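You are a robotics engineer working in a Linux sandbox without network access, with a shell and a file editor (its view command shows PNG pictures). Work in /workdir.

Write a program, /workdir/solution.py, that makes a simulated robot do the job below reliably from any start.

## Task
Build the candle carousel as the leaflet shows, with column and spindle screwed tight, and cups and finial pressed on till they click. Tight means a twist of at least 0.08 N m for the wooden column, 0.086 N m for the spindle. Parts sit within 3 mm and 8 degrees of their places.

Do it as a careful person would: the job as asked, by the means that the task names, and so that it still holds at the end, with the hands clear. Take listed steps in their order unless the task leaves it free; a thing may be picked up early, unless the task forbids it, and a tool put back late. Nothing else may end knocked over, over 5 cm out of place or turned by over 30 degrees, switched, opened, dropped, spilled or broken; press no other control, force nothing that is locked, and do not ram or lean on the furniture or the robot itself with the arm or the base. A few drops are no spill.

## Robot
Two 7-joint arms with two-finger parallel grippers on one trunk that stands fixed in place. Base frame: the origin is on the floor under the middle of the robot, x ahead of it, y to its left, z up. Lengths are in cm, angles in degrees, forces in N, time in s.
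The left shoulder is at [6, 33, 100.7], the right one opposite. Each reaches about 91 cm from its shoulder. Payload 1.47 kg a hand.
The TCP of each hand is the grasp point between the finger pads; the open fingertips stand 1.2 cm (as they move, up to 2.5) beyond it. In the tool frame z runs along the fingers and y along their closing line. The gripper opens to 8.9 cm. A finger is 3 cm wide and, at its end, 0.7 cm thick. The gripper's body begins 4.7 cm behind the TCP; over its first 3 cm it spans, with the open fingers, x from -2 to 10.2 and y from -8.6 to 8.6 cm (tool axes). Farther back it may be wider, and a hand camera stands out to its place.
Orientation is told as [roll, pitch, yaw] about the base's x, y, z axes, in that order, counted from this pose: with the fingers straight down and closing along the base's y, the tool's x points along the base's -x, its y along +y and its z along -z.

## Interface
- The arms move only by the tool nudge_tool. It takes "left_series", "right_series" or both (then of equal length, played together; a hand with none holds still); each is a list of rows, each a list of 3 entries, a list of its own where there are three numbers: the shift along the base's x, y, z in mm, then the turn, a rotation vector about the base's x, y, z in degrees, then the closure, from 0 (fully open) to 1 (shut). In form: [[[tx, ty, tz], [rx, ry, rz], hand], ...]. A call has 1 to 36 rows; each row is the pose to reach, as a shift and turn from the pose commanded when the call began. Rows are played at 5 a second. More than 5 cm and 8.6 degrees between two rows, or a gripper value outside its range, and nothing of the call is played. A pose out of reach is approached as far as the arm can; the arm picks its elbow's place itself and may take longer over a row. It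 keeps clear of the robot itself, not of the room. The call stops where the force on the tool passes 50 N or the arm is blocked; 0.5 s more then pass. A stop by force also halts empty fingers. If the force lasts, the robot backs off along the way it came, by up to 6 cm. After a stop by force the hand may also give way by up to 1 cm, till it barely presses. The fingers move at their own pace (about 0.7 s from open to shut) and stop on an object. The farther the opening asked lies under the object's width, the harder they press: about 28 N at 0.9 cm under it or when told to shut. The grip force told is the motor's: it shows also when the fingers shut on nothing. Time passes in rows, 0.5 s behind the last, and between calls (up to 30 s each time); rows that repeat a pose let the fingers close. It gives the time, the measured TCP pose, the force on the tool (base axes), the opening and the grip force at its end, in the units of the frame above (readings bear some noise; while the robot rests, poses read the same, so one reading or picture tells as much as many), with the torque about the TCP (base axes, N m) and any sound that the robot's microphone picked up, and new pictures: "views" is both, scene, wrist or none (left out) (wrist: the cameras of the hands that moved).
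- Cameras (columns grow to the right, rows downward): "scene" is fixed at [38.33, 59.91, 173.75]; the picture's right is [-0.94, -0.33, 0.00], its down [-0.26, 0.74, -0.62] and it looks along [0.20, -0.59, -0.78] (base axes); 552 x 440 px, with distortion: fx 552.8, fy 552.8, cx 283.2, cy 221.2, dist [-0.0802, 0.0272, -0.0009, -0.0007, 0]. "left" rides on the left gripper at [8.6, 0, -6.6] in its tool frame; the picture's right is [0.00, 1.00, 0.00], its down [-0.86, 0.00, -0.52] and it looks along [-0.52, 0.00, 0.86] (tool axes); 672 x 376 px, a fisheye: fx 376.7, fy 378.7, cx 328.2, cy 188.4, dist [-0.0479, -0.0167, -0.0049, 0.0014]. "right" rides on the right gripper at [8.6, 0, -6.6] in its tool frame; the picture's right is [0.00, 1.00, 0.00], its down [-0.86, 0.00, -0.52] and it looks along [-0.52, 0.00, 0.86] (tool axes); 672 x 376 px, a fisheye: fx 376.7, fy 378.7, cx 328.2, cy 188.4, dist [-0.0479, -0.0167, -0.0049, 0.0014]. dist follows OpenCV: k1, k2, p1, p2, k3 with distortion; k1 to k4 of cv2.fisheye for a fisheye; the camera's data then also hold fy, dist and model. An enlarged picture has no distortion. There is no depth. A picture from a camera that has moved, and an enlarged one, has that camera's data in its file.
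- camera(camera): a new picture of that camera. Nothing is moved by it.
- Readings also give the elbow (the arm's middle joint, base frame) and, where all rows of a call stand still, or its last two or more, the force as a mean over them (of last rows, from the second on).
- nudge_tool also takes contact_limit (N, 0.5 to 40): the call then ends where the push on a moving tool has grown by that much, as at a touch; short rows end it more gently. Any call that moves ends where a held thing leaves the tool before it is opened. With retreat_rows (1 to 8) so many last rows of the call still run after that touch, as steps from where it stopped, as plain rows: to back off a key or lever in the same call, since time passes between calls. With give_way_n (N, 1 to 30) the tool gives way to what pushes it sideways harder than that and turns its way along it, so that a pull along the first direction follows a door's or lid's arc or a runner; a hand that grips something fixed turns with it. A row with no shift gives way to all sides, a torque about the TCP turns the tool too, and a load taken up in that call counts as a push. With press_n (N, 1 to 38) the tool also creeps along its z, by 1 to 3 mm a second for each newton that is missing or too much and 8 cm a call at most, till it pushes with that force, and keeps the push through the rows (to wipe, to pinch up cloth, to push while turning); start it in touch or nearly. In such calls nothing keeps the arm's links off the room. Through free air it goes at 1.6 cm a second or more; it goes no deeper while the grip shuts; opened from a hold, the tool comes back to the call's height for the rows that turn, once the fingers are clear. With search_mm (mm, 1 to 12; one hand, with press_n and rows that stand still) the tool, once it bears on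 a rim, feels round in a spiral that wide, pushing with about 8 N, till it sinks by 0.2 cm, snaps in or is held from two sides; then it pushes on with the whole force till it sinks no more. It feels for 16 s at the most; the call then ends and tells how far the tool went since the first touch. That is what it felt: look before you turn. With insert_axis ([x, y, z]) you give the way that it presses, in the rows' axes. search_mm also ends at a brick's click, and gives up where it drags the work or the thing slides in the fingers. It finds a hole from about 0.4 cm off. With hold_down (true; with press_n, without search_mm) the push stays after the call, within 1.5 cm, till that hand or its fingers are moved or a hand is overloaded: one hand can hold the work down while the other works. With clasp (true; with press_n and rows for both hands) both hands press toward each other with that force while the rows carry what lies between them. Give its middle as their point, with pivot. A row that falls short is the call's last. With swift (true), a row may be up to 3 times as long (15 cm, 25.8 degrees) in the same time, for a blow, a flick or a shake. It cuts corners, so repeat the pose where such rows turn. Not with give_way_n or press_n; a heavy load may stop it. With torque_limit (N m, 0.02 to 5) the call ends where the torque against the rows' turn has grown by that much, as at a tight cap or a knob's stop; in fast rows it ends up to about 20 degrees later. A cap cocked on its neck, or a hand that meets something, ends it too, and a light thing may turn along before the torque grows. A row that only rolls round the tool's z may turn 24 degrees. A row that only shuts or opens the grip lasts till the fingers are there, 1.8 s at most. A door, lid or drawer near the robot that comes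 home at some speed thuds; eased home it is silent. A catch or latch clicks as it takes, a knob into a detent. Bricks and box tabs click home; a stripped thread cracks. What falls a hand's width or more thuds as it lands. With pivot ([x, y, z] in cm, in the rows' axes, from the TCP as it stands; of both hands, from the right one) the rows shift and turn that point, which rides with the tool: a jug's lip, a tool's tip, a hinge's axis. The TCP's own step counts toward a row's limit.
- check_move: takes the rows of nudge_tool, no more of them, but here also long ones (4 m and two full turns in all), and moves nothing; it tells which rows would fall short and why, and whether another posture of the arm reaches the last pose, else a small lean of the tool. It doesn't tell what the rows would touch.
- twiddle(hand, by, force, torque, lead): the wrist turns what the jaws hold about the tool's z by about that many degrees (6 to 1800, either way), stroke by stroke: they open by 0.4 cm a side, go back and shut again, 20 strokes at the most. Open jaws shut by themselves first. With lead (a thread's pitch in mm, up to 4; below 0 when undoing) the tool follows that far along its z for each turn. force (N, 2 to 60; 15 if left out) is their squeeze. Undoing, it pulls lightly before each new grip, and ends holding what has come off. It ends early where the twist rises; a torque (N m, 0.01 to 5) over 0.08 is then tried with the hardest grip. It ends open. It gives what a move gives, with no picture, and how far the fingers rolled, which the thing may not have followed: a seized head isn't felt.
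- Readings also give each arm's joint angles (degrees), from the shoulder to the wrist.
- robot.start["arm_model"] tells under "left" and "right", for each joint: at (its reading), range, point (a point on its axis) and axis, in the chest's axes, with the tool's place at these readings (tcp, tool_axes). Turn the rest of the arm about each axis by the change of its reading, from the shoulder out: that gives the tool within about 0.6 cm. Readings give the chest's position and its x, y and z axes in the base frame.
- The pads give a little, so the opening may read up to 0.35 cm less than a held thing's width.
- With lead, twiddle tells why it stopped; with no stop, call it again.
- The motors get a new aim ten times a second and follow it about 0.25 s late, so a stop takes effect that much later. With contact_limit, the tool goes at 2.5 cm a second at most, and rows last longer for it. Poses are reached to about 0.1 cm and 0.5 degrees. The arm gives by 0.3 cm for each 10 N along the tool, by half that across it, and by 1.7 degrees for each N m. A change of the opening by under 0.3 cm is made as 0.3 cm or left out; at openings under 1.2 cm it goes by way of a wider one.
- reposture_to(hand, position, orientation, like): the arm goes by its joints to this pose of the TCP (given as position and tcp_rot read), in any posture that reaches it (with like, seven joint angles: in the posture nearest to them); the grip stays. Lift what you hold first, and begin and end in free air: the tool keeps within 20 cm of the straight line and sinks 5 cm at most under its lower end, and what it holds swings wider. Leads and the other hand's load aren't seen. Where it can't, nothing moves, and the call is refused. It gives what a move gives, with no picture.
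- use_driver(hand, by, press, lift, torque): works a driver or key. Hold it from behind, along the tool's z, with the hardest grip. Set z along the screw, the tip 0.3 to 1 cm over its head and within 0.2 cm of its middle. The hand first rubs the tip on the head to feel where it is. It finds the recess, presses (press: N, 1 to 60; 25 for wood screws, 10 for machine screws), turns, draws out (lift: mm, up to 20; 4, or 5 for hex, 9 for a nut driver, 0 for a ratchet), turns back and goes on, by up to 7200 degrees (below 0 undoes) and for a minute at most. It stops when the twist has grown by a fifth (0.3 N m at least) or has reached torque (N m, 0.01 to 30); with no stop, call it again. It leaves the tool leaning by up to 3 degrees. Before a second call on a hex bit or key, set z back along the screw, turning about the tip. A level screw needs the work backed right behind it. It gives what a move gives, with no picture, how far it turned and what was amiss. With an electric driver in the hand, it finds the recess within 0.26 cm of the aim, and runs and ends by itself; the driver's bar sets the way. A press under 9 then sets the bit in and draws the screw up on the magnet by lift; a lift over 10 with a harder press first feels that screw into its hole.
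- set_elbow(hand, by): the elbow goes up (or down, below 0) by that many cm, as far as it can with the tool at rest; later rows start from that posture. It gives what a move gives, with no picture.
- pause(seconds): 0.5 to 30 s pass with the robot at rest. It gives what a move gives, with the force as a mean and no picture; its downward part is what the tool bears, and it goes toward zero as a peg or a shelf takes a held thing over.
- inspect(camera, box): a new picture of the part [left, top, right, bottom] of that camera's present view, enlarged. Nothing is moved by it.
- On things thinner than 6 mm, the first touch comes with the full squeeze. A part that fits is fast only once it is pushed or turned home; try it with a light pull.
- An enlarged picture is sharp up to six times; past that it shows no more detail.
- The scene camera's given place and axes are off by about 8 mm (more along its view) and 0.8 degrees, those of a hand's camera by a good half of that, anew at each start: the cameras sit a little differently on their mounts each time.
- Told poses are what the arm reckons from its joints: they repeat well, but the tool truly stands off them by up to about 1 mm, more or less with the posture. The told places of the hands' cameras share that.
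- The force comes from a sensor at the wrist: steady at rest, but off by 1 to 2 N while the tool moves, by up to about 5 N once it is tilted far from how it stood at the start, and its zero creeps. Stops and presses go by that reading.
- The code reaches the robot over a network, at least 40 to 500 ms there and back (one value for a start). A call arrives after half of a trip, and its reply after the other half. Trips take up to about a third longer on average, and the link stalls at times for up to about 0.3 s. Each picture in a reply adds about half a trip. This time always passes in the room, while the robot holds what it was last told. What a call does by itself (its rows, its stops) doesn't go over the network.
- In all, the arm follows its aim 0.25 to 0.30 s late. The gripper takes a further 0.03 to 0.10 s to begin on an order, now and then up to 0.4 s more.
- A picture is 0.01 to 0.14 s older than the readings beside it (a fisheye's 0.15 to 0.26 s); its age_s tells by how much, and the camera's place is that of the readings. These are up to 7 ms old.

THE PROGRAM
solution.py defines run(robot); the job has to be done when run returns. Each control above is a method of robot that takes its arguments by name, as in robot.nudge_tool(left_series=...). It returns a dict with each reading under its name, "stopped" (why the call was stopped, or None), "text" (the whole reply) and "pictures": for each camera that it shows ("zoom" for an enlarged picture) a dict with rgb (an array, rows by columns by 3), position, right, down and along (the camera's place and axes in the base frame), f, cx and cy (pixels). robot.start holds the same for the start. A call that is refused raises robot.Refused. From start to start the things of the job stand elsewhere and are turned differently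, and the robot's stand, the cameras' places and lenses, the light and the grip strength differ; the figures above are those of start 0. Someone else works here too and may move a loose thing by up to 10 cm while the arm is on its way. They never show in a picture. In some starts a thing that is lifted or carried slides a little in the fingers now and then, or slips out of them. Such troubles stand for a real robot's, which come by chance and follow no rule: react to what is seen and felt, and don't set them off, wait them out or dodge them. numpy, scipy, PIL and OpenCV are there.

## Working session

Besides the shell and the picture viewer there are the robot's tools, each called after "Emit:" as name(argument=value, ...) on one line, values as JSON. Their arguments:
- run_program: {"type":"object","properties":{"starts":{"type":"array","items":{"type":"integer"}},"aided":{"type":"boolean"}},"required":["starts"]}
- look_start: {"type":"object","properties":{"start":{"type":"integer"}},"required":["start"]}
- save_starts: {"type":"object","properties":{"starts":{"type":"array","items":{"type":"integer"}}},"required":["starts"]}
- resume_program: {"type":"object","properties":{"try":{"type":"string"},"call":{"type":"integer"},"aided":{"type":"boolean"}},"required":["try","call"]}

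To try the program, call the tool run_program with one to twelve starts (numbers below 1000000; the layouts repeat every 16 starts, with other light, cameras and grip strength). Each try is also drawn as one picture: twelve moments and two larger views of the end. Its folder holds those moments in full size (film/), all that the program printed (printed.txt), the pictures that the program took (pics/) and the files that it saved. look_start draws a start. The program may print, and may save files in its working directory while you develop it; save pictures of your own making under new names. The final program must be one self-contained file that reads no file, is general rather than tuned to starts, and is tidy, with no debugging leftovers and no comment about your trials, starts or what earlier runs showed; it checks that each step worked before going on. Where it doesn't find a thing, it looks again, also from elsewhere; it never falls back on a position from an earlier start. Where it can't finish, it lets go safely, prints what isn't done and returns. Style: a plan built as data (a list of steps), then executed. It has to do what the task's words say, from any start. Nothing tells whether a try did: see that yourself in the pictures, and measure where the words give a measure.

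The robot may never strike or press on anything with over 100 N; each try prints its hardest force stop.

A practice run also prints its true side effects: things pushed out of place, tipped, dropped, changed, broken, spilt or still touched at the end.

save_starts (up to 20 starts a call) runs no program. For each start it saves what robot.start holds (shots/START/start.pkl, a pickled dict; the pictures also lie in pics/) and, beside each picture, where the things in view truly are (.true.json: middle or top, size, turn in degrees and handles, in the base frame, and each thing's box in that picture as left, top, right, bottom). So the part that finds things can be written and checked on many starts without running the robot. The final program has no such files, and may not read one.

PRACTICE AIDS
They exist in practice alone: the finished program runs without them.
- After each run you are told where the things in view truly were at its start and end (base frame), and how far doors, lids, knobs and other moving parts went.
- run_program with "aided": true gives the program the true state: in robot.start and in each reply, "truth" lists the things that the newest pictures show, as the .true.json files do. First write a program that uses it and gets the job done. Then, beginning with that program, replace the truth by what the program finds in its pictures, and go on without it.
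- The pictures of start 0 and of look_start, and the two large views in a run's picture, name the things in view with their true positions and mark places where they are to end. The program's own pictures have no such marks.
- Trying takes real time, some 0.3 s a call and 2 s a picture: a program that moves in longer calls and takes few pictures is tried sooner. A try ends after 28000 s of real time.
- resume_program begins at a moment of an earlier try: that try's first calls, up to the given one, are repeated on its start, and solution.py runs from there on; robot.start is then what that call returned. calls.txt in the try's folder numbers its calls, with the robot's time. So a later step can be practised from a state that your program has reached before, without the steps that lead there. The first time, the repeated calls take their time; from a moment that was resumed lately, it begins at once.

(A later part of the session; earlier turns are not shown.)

```bash
cd /workdir; ls; ls dev dev/src; wc dev/src/*; cat dev/mk.sh; cat dev/shim.py
```

```text
dev
lg
mont.py
pics
runs
shots
sm
solution.py
start0
tab.py
dev:
_drop.py
_extra.py
acc.py
cal0.py
cal1.py
ckstat.py
dbg.py
drop.py
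ed.py
edge.py
fake.py
geo1.py
geo2.py
held.py
mk.sh
mount0.json
rd.sh
refit.py
rs.py
sf.py
shim.py
sol.py
src
src_019
srch.py
t.py
t1.py
t2.py
v0.py
x0.py
x1.py
x2.py

dev/src:
10_geometry.py
20_parts.py
30_vision.py
35_spot.py
40_arm.py
50_room.py
60_bench.py
65_handle.py
70_build.py
  216  1035  8313 dev/src/10_geometry.py
  228  1498 10795 dev/src/20_parts.py
  209  1364 10933 dev/src/30_vision.py
   96   569  4783 dev/src/35_spot.py
  177  1037  8797 dev/src/40_arm.py
   76   596  4289 dev/src/50_room.py
  172  1078  9494 dev/src/60_bench.py
  214  1347 11497 dev/src/65_handle.py
  257  1363 11828 dev/src/70_build.py
 1645  9887 80729 total
#!/bin/bash
# dev build: sources + shim + optional extra file
cd /workdir/dev; cat src/*.py shim.py "$@" > ../solution.py; python3 -c "import runpy;runpy.run_path('../solution.py')"


import pickle as _pk, time as _tm, re as _re
np.set_printoptions(precision=2, suppress=True, linewidth=170)
class _Spy:
    def __init__(s, r): s.r = r; s.start = r.start; s.Refused = r.Refused; s.n = globals().get('_CALL0', 0); s.z = 0
    def __getattr__(s, name):
        def call(**a):
            r = getattr(s.r, name)(**a); s.n += 1
            if name == 'inspect':
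                r['pictures']['zoom']['id'] = s.z; _TRUTH[s.z] = r.get('truth'); s.z += 1
                return r
            k = a.get('hand') or ('left' if 'left_series' in a else 'right')
            if k + '_position' in r:
                extra = [x.replace(' hand): the force on the tool changed by as much as was asked', ' touch').replace("; the commanded pose now lies on the row's line, as far along as the tool got", '')[:330] for x in r['text'].split('\n') if not x.startswith(('left_', 'right_', 'chest', 'time_s', 'pictures', 'left joints', 'right joints'))]
                o = {x: (len(y) if x.endswith('series') else y) for x, y in a.items() if x not in ('hand', 'like', 'position', 'orientation')}
                print(f'  #{s.n}', name[:5], *[f'{x[:7]}={y}' for x, y in o.items()], 't', r['time_s'], r[k + '_position'], r[k + '_tcp_rot'], 'F', r[k + '_wrist_force'], 'T', r[k + '_ft_torque'], 'g', r[k + '_finger_gap'], *extra, 'q', [round(x) for x in r[k + '_joint angles']])
            return r
        return call
_FITS = []; _TRUTH = {}
_NAMES = {'base': 'carousel base', 'tree': 'wooden tree', 'cup': 'candle cup', 'column': 'carousel column', 'disc': 'scalloped disc', 'spindle': 'spindle', 'candle': 'slim candle', 'hub': 'vane hub', 'vane': 'vane', 'finial': 'finial'}
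def _true(views, name, pose):
    L = _TRUTH.get(views[0].id) or []
    L = L.get('things', []) if isinstance(L, dict) else L
    L = [t for t in L if name in _NAMES and t['name'].endswith(_NAMES[name]) and 'centre' in t]
    if not L: return ''
    c = _KINDS[name].shape.cloud; mid = apply(pose, (c.max(0) + c.min(0)) / 2)
    t = min(L, key=lambda t: norm(t['centre'] - mid))
    return '' if norm(t['centre'] - mid) > 3 else f"TRUE dxy {(mid - t['centre'])[:2]} z {t['foot_top_z']} yaw {t['yaw']} tilt {t['tilt']}"

_fit0, _vinit = fit, View.__init__
def _vi(s, picture, mount, gap):
    _vinit(s, picture, mount, gap); s.id = picture.get('id'); s.gap0 = gap
View.__init__ = _vi
_KINDS = {k.name: k for k in list(globals().values()) if isinstance(k, Kind)}
def _nm(o): return next((n for n, k in _KINDS.items() if k.shape is o or k.shape.solids is o), None)
def fit(views, bodies, span, screens=(), axes=None):
    f = _fit0(views, bodies, span, screens, axes)
    _FITS.append(dict(views=[(v.id, inv(v.told) @ v.pose, v.gap0) for v in views], bodies=[(_nm(a), b) for a, b in bodies], span=span, screens=[(_nm(a), b) for a, b in screens], axes=axes, out=(f.pose, f.quality, f.seen)))
    ax = np.eye(3) if axes is None else axes[:3, :3]
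    if not _QUIET: print(f'    fit{len(_FITS) - 1} v{[v.id for v in views]}', _nm(bodies[0][0]), f.pose[:3, 3], 'd', (f.pose - bodies[0][1])[:3, 3] @ ax, (turn_between(bodies[0][1], f.pose) @ ax).round(1), 'q %.2f seen %.2f' % (f.quality, f.seen), _true(views, _nm(bodies[0][0]), f.pose))
    return f
_QUIET = []
_det0, _look0 = Bench.detect, Arm.look
def _det(s, *a, **k):
    _QUIET.append(1)
    try: return _det0(s, *a, **k)
    finally: _QUIET.pop()
Bench.detect = _det
_w0 = Bench.weigh
def _w(s, *a, **k):
    _QUIET.append(1)
    try: return _w0(s, *a, **k)
    finally: _QUIET.pop()
Bench.weigh = _w
def _look(s, *a, **k):
    aim, read = s.aim, s.pose
    v = _look0(s, *a, **k)
    if norm((v.tool - aim)[:3, 3]) > 0.2: print(f'    look v{v.id} cam-aim', (v.tool - aim)[:3, 3], turn_between(aim, v.tool))
    return v
Arm.look = _look
def _dump(b):
    ix = lambda c: None if c is None else c.side if isinstance(c, Arm) else b.things.index(c)
    return dict(things=[(t.kind.name, ix(t.carrier), {k: v for k, v in vars(t).items() if k not in ('kind', 'carrier')}) for t in b.things],
                arms={k: (a.mount, a.opening, ix(a.held), {x: (np.zeros((376, 672, 0)) if x == 'rgb' else y) for x, y in a.lens.items()}) for k, a in b.arms.items()})
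def _load(robot, st):
    robot.start['pictures'] = {k: v[3] for k, v in st['arms'].items()}
    b = Builder(robot); b.things = []
    for n, c, v in st['things']:
        t = Thing(_KINDS[n], None); t.astray = False; vars(t).update(v); b.things.append(t)
    for t, (n, c, v) in zip(b.things, st['things']):
        t.carrier = None if c is None else b.arms[c] if isinstance(c, str) else b.things[c]
    for k, (m, o, h, _) in st['arms'].items():
        a = b.arms[k]; a.mount, a.opening, a.held = m, o, None if h is None else b.things[h]
    b.base = b.things[0]
    for t, (n, c, v) in zip(b.things, st['things']):
        if 'fitted' not in v: t.fitted = t.rides_on(b.base)
    return b
_run0 = run
_STATES = {}
def run(robot):
    spy = _Spy(robot); t0 = _tm.time()
    do0 = Builder.do
    def do(s, step):
        i = next((i for i, x in enumerate(PLAN) if x is step), -1)
        _STATES[i] = dict(_dump(s), call=spy.n)
        print(f'== step {i} {step.name} call {spy.n} real {_tm.time() - t0:.0f} cpu {_tm.process_time():.0f}')
        return do0(s, step)
    Builder.do = do
    try:
        _main(spy) if '_main' in globals() else _run0(spy)
    finally:
        for c in ('left', 'right', 'scene'): _TRUTH['end' + c] = robot.camera(camera=c).get('truth')
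        _pk.dump(dict(fits=_FITS, states=_STATES, truth=_TRUTH), open('dump.pkl', 'wb'))
        print(f'== end real {_tm.time() - t0:.0f} cpu {_tm.process_time():.0f} pics {spy.z}', '\n' + ' ' * 3000)
```

```bash
cd /workdir; cat dev/src/10_geometry.py dev/src/20_parts.py
```

```text
"""Builds the candle carousel with two arms.

Every part is found by fitting its outline to the hand cameras' pictures: on the
table, again in the fingers over its seat, and once more after it is let go.
PLAN, at the end of the file, lists the steps. Units are cm, degrees and N.
"""
from dataclasses import dataclass
from functools import lru_cache
from itertools import product

import cv2
import numpy as np
from numpy.linalg import inv, norm
from scipy.optimize import least_squares
from scipy.spatial import ConvexHull
from scipy.spatial.transform import Rotation


class Trouble(Exception):
    """A step did not go as it should."""


# ---------------------------------------------------------------- geometry

UP = np.array([0.0, 0.0, 1.0])


def frame(at=(0, 0, 0), turn=(0, 0, 0)):
    """A 4 x 4 pose from a place and a rotation vector or matrix."""
    pose = np.eye(4)
    turn = np.asarray(turn, float)
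    pose[:3, :3] = turn if turn.ndim == 2 else cv2.Rodrigues(np.radians(turn))[0]
    pose[:3, 3] = at
    return pose


def upright(at, yaw=0.0):
    return frame(at, (0, 0, yaw))


def turned(roll, pitch, yaw):
    return frame(turn=Rotation.from_euler("xyz", [roll, pitch, yaw], degrees=True).as_matrix())


def shifted(pose, by):
    return frame(by) @ pose


def apply(pose, points):
    return np.asarray(points, float) @ pose[:3, :3].T + pose[:3, 3]


def wrap(angle, period=360.0):
    return (angle + period / 2) % period - period / 2


def bearing(vector):
    return np.degrees(np.arctan2(vector[1], vector[0]))


def polar(radius, angle, z=0.0):
    return np.array([radius * np.cos(np.radians(angle)), radius * np.sin(np.radians(angle)), z])


def angle_between(a, b):
    return np.degrees(np.arctan2(norm(np.cross(a, b)), np.dot(a, b)))


def lean_of(pose):
    return angle_between(pose[:3, 2], UP)


def turn_between(a, b):
    """The rotation vector, in base axes, that turns pose a as pose b is."""
    return Rotation.from_matrix(b[:3, :3] @ a[:3, :3].T).as_rotvec(degrees=True)


def swing(a, b):
    """The shortest rotation vector that takes direction a to direction b."""
    axis = np.cross(a, b)
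    return axis / norm(axis) * angle_between(a, b) if norm(axis) > 1e-9 else np.zeros(3)


def about(point, turn):
    """The motion that turns about a point."""
    return frame(point, turn) @ frame(-np.asarray(point))


class Solid:
    """A convex body, given by its corners."""

    def __init__(self, corners):
        self.corners = np.asarray(corners, float)
        faces = np.unique(ConvexHull(self.corners).equations.round(5), axis=0)
        self.normals, self.offsets = faces[:, :3], -faces[:, 3]
        self.middle = self.corners.mean(0)
        self.radius = norm(self.corners - self.middle, axis=1).max()


def box(xs, ys, zs):
    return Solid(list(product(xs, ys, zs)))


def pierce(points, ways, solids, pose, grow):
    """How far each ray runs until it has left the solids, widened by grow, behind; else 0."""
    points = apply(inv(pose), points)
    ways = np.broadcast_to(ways, points.shape) @ pose[:3, :3]
    depth = np.zeros(len(points))
    for solid in solids:
        toward = solid.middle - points
        along = np.maximum(np.einsum("ij,ij->i", toward, ways), 0)
        aside = np.einsum("ij,ij->i", toward, toward) - along ** 2
        near = np.flatnonzero(aside < (solid.radius + 2 * max(grow, 0)) ** 2)
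        if not len(near):
            continue
        rate = ways[near] @ solid.normals.T
        rate[np.abs(rate) < 1e-9] = 1e-9
        wider = grow * np.sqrt(np.abs(1 - rate ** 2)) if grow > 0 else grow
        cross = (solid.offsets + wider - points[near] @ solid.normals.T) / rate
        enter = np.where(rate < 0, cross, 0).max(1)
        leave = np.where(rate > 0, cross, np.inf).min(1)
        depth[near] = np.maximum(depth[near], np.where(leave > enter, leave, 0))
    return depth


def ring(radius, z, count, at=(0, 0)):
    angle = np.arange(count) * 2 * np.pi / count
    return np.c_[at[0] + radius * np.cos(angle), at[1] + radius * np.sin(angle), np.full(count, z)]


class Shape:
    """A rigid thing: convex solids, and the edges by which a camera knows it."""

    def __init__(self, pitch=0.2):
        self.pitch = pitch
        self.solids = []
        self.cones = []
        self.edges = np.zeros((0, 7))    # point, tangent, how deep it may lie in the solids
        self.cloud = np.zeros((0, 3))    # points on the surface, for keeping clear of it

    def add_edges(self, points, tangents, sunk):
        tangents = np.broadcast_to(tangents, points.shape)
        tangents = tangents / norm(tangents, axis=1, keepdims=True)
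        self.edges = np.vstack([self.edges, np.c_[points, tangents, np.full(len(points), sunk)]])
        return self

    def add_solid(self, lower, upper):
        self.solids.append(Solid(np.vstack([lower, upper])))
        mesh = np.concatenate([np.linspace(lower, upper, 2 + int(norm(upper[0] - lower[0]))),
                               np.linspace(upper, np.tile(upper.mean(0), (len(upper), 1)), 12)])
        side = norm(upper - np.roll(upper, 1, 0), axis=1).max()
        mesh = np.linspace(mesh, np.roll(mesh, 1, 1), 1 + int(side), endpoint=False).reshape(-1, 3)
        cloud = np.vstack([upper, self.cloud, mesh])
        self.cloud = cloud[np.unique((cloud / (3 * self.pitch)).round(), axis=0, return_index=True)[1]]

    def along(self, a, b):
        count = max(1, round(norm(b - a) / self.pitch))
        return a + np.outer((np.arange(count) + 0.5) / count, b - a)

    def loop(self, corners, sunk=0.0):
        corners = np.asarray(corners, float)
        for a, b in zip(corners, np.roll(corners, -1, 0)):
            self.add_edges(self.along(a, b), b - a, sunk)
        return self

    def circle(self, radius, z, at=(0, 0), sunk=0.0):
        points = ring(radius, z, max(16 if sunk else 8, round(2 * np.pi * radius / self.pitch)), at)
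        return self.add_edges(points, np.cross(UP, points - [at[0], at[1], z]), sunk)

    def hole(self, radius, z, lead_in, at=(0, 0)):
        return self.circle(radius + 0.11, z, at, 0.3).circle(radius, z - lead_in, at, 0.3 + lead_in)

    def lathe(self, *profile):
        """Adds a turned body about z; the profile is (radius, z) from the foot up."""
        for radius, z in profile:
            self.circle(radius, z)
        for (r0, z0), (r1, z1) in zip(profile, profile[1:]):
            if z1 > z0:
                count = 20 if r0 < 2 else 64
                self.cones.append((r0, z0, r1, z1))
                self.add_solid(ring(r0, z0, count), ring(r1, z1, count))
        return self

    def prism(self, outline, z0, z1, pose=np.eye(4), corners=True):
        lower, upper = (apply(pose, np.c_[outline, np.full(len(outline), z)]) for z in (z0, z1))
        self.add_solid(lower, upper)
        for a, b in zip(lower, upper) if corners else ():
            self.add_edges(self.along(a, b), b - a, 0.0)
        return self.loop(lower).loop(upper)

    def outline(self, eye):
        """Points, tangents and weights of the edges seen from eye, all in the shape's frame."""
        rows = [self.edges]
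        for r0, z0, r1, z1 in self.cones:
            cosine = (r0 + (r1 - r0) * (eye[2] - z0) / (z1 - z0)) / max(norm(eye[:2]), 1e-6)
            for side in (-1, 1) if abs(cosine) < 1 else ():
                angle = bearing(eye) + side * np.degrees(np.arccos(cosine))
                a, b = polar(r0, angle, z0), polar(r1, angle, z1)
                rows += [np.r_[point, (b - a) / norm(b - a), 0.0] for point in self.along(a, b)]
        rows = np.vstack(rows)
        ways = eye - rows[:, :3]
        ways /= norm(ways, axis=1, keepdims=True)
        seen = pierce(rows[:, :3], ways, self.solids, np.eye(4), -0.01) <= rows[:, 6]
        points, tangents, sunk, ways = rows[seen, :3], rows[seen, 3:6], rows[seen, 6], ways[seen]
        aside = np.cross(ways, tangents)
        aside *= 0.05 / np.maximum(norm(aside, axis=1, keepdims=True), 1e-6)
        backed = [pierce(points + side * aside + 30 * ways, -ways, self.solids, np.eye(4), 0) > 0
                  for side in (-1, 1)]
        crease = backed[0] & backed[1]
        return points, tangents, np.where(sunk > 0, 0.6, np.where(crease, 0.25, 1.0))


def rectangle(x0, x1, y0, y1):
    return [(x0, y0), (x1, y0), (x1, y1), (x0, y1)]


# ---------------------------------------------------------------- the kit and the robot

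TABLE = 74.0
TABLE_AREA = ((50.0, 104.0), (-70.0, 54.0))
WORK_SITE = np.array([60.2, -3.0])      # where both hands reach the base from straight above
WORK_YAW = 24.0                         # so turned, no candle stands right behind the spindle
SHOULDERS = {"left": np.array([6, 33, 100.7]), "right": np.array([6, -33, 100.7])}
MIDDLE = [(69, -16), (69, -6), (66, 6), (76, -10)]
LEFT_SIDE = [(64, 3), (66, 18), (76, 12), (66, 32), (58, -6)]
RIGHT_SIDE = [(72, -24), (72, -40), (80, -32), (68, -50)]


@dataclass(eq=False)
class Kind:
    name: str
    shape: Shape
    colour: str
    hand: str
    repeat: float = 0.0         # it looks the same after this turn; 0 if it is round
    width: float = 0.0          # between the pads
    grip: tuple = (0.0, 0.0)    # x and lowest z of the fingertips
    spins: tuple = ()           # the ways that the hand may face it; any if there is none
    entry: float = 0.0          # how far it goes into or over its seat
    proud: tuple = (-0.6, 0.35)  # how far it may stand above its seat when it is in but not yet fastened

    @property
    def height(self):
        return self.shape.cloud[:, 2].max()

    @property
    def middle(self):
        return (self.shape.cloud.min(0) + self.shape.cloud.max(0)) / 2

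    def lying(self, site, pose):
        """Its pose when it lies on the table at that site, turned as in the given pose."""
        lowest = apply(pose, self.shape.cloud)[:, 2].min()
        return shifted(pose, [*(site - apply(pose, self.middle)[:2]), TABLE - lowest])


def base_shape():
    shape = Shape(0.3).circle(9.44, 1.97, sunk=0.1).lathe((0.3, 2.0), (0.3, 3.05), (0.2, 3.2))
    shape.add_solid(ring(9.44, 0, 64), ring(9.44, 1.97, 64))
    for k in range(3):
        shape.hole(0.38, 2.0, 0.3, polar(7.0, 120 * k)).hole(0.93, 2.0, 0.3, polar(5.6, 120 * k + 60))
    return shape


def disc_shape():
    shape = Shape()
    shape.add_solid(ring(2.75, 0, 24), ring(2.75, 0.9, 24))
    rim = [polar(2.76 + 0.145 * np.cos(np.radians(12 * a)), a) for a in np.arange(0, 360, 5.0)]
    return shape.loop(rim, 0.5).loop(rim + 0.9 * UP, 0.3).circle(0.34, 0.9, sunk=0.3)


def hub_shape():
    shape = Shape().lathe((3.9, 0.04), (3.9, 1.4)).lathe((1.0, 1.4), (1.0, 3.4)).circle(0.32, 3.4, sunk=0.3)
    for angle, (half, z) in product(range(0, 360, 60), ((0.49, 1.4), (0.37, 1.28))):
        corners = np.c_[rectangle(2.8 - half, 2.8 + half, -half, half), np.full(4, z)]
        shape.loop(apply(turned(0, 0, angle), corners), 0.3)
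    return shape


def vane_shape():
    side = [(2.84, 0.79), (8.03, 2.2), (9.17, 1.82), (9.68, 0.85)]
    blade = [(x, -y) for x, y in side] + side[::-1]
    return (Shape().prism(rectangle(-0.35, 0.35, -0.35, 0.35), 0, 1.1)
            .prism(rectangle(-0.54, 3.63, -0.58, 0.58), 1.12, 2.38)
            .prism(blade, -0.09, 0.09, frame((0, 0, 1.75), (30, 0, 0))))


BASE = Kind("base", base_shape(), "wood", "right", 120, 0.56, (0, 2.15))
TREE = Kind("tree", Shape().lathe((0.9, 0.05), (0.9, 1.4), (1.5, 1.4), (1.5, 2.4), (0.9, 3.1), (1.2, 3.1),
                                  (1.2, 3.9), (0.6, 4.6), (0.85, 4.6), (0.1, 6.4)),
            "green", "left", 0, 3.0, (0, 1.25), entry=0.8)
CUP = Kind("cup", Shape().lathe((0.39, 0.05), (0.39, 1.0), (1.5, 1.0), (1.8, 1.28)).lathe((1.0, 1.28), (1.0, 2.8))
           .hole(0.725, 2.8, 0.12), "brass", "left", 0, 2.0, (0, 1.45), entry=1.0, proud=(-0.6, 0.72))
COLUMN = Kind("column", Shape().lathe((1.2, 0), (1.2, 2.0), (0.9, 2.7), (0.9, 4.0), (1.2, 4.6), (1.2, 8.0),
                                      (0.3, 8.0), (0.3, 9.85), (0.2, 10.0)),
              "wood", "left", 0, 2.4, (0, 5.2), entry=1.2, proud=(0.1, 0.7))
DISC = Kind("disc", disc_shape(), "red", "right", 30, 5.7, (0, 0.12), tuple(range(15, 360, 30)), 2.0)
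SPINDLE = Kind("spindle", Shape().lathe((0.8, 0), (0.8, 10.8), (0.3, 10.8), (0.3, 15.15), (0.2, 15.3)),
               "brass", "left", 0, 1.6, (0, 8.8), entry=1.1, proud=(0.25, 0.88))
CANDLE = Kind("candle", Shape().lathe((0.7, 0.04), (0.7, 6.6), (0.2, 7.6), (0.12, 7.6), (0.12, 8.3)),
              "red", "left", 0, 1.4, (0, 4.6), entry=1.4)
HUB = Kind("hub", hub_shape(), "red", "right", 60, 2.0, (0, 1.7), entry=4.5)
VANE = Kind("vane", vane_shape(), "pale wood", "right", 360, 1.2, (1.0, 1.25), (0, 180), 1.1)
FINIAL = Kind("finial", Shape(0.1).lathe((0.8, 0), (0.8, 1.6), (0.4, 2.1), (0.1, 2.9)),
              "brass", "right", 0, 1.6, (0, 0.2), entry=1.0, proud=(-0.6, 0.6))
RACK = Kind("rack", Shape(0.4).prism(rectangle(-9.9, 9.9, -4.9, 4.9), 0, 2.2), "wood", "left", 360)
HOLDER = Kind("vane holder", Shape(0.4).prism(rectangle(-5.05, 5.05, -7.93, 7.93), 0, 2.2), "wood", "right", 180)

# Where the parts wait in the rack and the holder.
SLOTS = {
    RACK: [(CUP, frame((x, -2.7, 1.2))) for x in (7.5, 2.5, -2.5)]
    + [(CANDLE, frame((x, 2.7, 0.6))) for x in (7.5, 2.5, -2.5)]
    + [(COLUMN, frame((-7.5, -2.7, 1.0))), (SPINDLE, frame((-7.5, 2.7, 0.6)))],
    HOLDER: [(VANE, turned(0, 0, yaw) @ frame((1.25, y, 1.1))) for yaw in (0, 180) for y in (-5.5, 0, 5.5)],
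}

# What each kind of part sits on in the carousel, and where.
SEATS = {
    TREE: (BASE, [frame(polar(5.6, 120 * k + 60, 1.2)) for k in range(3)]),
    CUP: (BASE, [frame(polar(7.0, 120 * k, 1.0)) for k in range(3)]),
    COLUMN: (BASE, [frame((0, 0, 2.0))]),
    DISC: (COLUMN, [frame((0, 0, 8.0))]),
    SPINDLE: (COLUMN, [frame((0, 0, 9.05))]),
    CANDLE: (CUP, [frame((0, 0, 1.25))]),
    HUB: (SPINDLE, [frame((0, 0, 10.8))]),
    VANE: (HUB, [upright(polar(2.8, 60 * k, 0.3), 60 * k) for k in range(6)]),
    FINIAL: (SPINDLE, [frame((0, 0, 14.3))]),
}

# How a part may lie after a fall, as roll and pitch.
RESTS = {TREE: [(0, 96)], CUP: [(0, 42), (0, 118), (0, 180)], COLUMN: [(0, 90)], DISC: [(0, 22)],
         SPINDLE: [(0, 90)], CANDLE: [(0, 90)], HUB: [(0, 20), (0, 55), (0, 145), (0, 180)], FINIAL: [(0, 90)],
         VANE: [(-38, 8), (-70, -3), (90, -9), (130, 0), (167, 0)]}

# The point by which a part can be taken however it lies, and its width there.
WAISTS = {TREE: ((0, 0, 2.3), 3.0), CUP: ((0, 0, 1.25), 3.6), COLUMN: ((0, 0, 6.0), 2.4), DISC: ((0, 0, 0.45), 5.7),
          SPINDLE: ((0, 0, 7.0), 1.6), CANDLE: ((0, 0, 4.8), 1.4), HUB: ((0, 0, 0.7), 7.8), FINIAL: ((0, 0, 1.2), 1.6),
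          VANE: ((1.0, 0, 1.75), 3.0)}

FULL_GAP = 8.9
CAMERA = frame((8.635, 0, -6.62), [[0, -0.855804, -0.5173], [1, 0, 0], [0, -0.5173, 0.855804]])
TOOL_DOWN = np.diag([-1.0, 1.0, -1.0])


def finger_length(gap):
    """How far the fingertips stand beyond the TCP; they swing on links."""
    return np.sqrt(5.5 ** 2 - (gap / 2 - 0.9) ** 2) - 2.95


@lru_cache(maxsize=None)
def hand_solids(gap):
    """Fingers, links, body and camera of a hand, in its tool frame."""
    half, tip = gap / 2, finger_length(gap)
    solids = []
    for side in (-1, 1):
        link = [(half + 0.1, tip - 4.2), (half + 1.5, tip - 4.2), (5.2 + 0.9 * half, tip - 6.7), (1.5, -7.0)]
        solids += [box((-1.6, 1.6), (side * half, side * (half + 0.72)), (tip - 4.3, tip - 0.4)),
                   Solid([(x * wide, side * y, z) for x in (-1, 1) for y in (half, half + 0.72)
                          for wide, z in ((1.6, tip - 0.45), (1.47, tip - 0.13), (1.15, tip))]),
                   box((-0.85, 0.85), (side * (half + 0.6), side * (half + 1.35)), (tip - 4.3, tip - 1.0)),
                   Solid([(x, side * y, z) for x in (-1.4, 1.4) for y, z in link])]
    body = [*product((-2.5, 2.5), (-5.3, 5.3), [-4.6]), *product((-3.75, 3.75), (-4.8, 4.8), [-15])]
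    stick = [(x, y, z) for y in (-0.6, 0.6) for x, z in ((3, -12), (3, -13.5), (9, -8), (9, -9.8))]
    return solids + [Solid(body), Solid(stick), box((-3.8, 5.3), (-3.8, 3.8), (-28, -15)),
                     box((-5.4, -3), (-2.6, 2.6), (-12, -8.1)), box((7.3, 11), (-1.5, 1.5), (-9.8, -6.5))]


def attitude(heading, tilt):
    """Tool axes with the camera toward heading and the fingers leaning that way by tilt."""
    return turned(0, -tilt, heading)[:3, :3] @ np.diag([1.0, -1, -1])


def corner_drop(tilt):
    """How much lower a leaning fingertip's corner is than its middle."""
    return 1.15 * np.sin(np.radians(abs(tilt))) + 0.45 * (1 - np.cos(np.radians(tilt)))


def grip_pose(kind, spin, tilt):
    """The tool's pose, in the part's frame, when it holds the part."""
    tip = polar(0.8 * np.clip(tilt / 20, -1, 1), spin, corner_drop(tilt)) + [kind.grip[0], 0, kind.grip[1]]
    return frame(tip, attitude(spin, tilt)) @ frame((0, 0, -finger_length(kind.width)))


def waist_grip(thing, heading, tilt):
    """The same for a part that lies: the tool stands so in the room, with the pads' lowest corner at the waist."""
    waist, width = WAISTS[thing.kind]
    waist, lean = apply(thing.pose, waist), np.radians(tilt)
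    excess = corner_drop(tilt) + 0.55 * np.cos(lean) + 0.12 - (waist[2] - max(thing.cloud[:, 2].min(), TABLE))
    aside = np.clip(max(excess, 0) / np.sin(lean), -1.1, 1.1) if tilt else 0.0
    pose = frame(waist + max(excess - aside * np.sin(lean), 0) * UP, attitude(heading, tilt))
    return inv(thing.pose) @ pose @ frame((aside, 0, 0.55 - finger_length(width)))


class Thing:
    """A part, the rack or the holder. Its pose is kept relative to what carries it, if anything does."""

    def __init__(self, kind, pose, carrier=None):
        self.kind, self.carrier, self.offset = kind, carrier, pose
        self.astray = carrier is None   # it has to be looked for
        self.fast = False               # it has clicked or come tight
        self.fitted = False             # it has been seen in its seat
        self.width = kind.width         # where it was last gripped
        self.misses = 0

    def lose(self):
        self.rest_on(None)
        self.astray = True

    @property
    def pose(self):
        return self.offset if self.carrier is None else self.carrier.pose @ self.offset

    @pose.setter
    def pose(self, pose):
        self.offset = pose if self.carrier is None else inv(self.carrier.pose) @ pose

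    def rest_on(self, carrier, pose=None):
        pose = self.pose if pose is None else pose
        self.carrier = carrier
        self.pose = pose

    @property
    def root(self):
        return self.carrier.root if isinstance(self.carrier, Thing) else self

    def rides_on(self, other):
        return self.carrier is other or isinstance(self.carrier, Thing) and self.carrier.rides_on(other)

    @property
    def at(self):
        return self.pose[:3, 3]

    @property
    def middle(self):
        return apply(self.pose, self.kind.middle)

    @property
    def body(self):
        return self.kind.shape, self.pose

    @property
    def cloud(self):
        return apply(self.pose, self.kind.shape.cloud)
```

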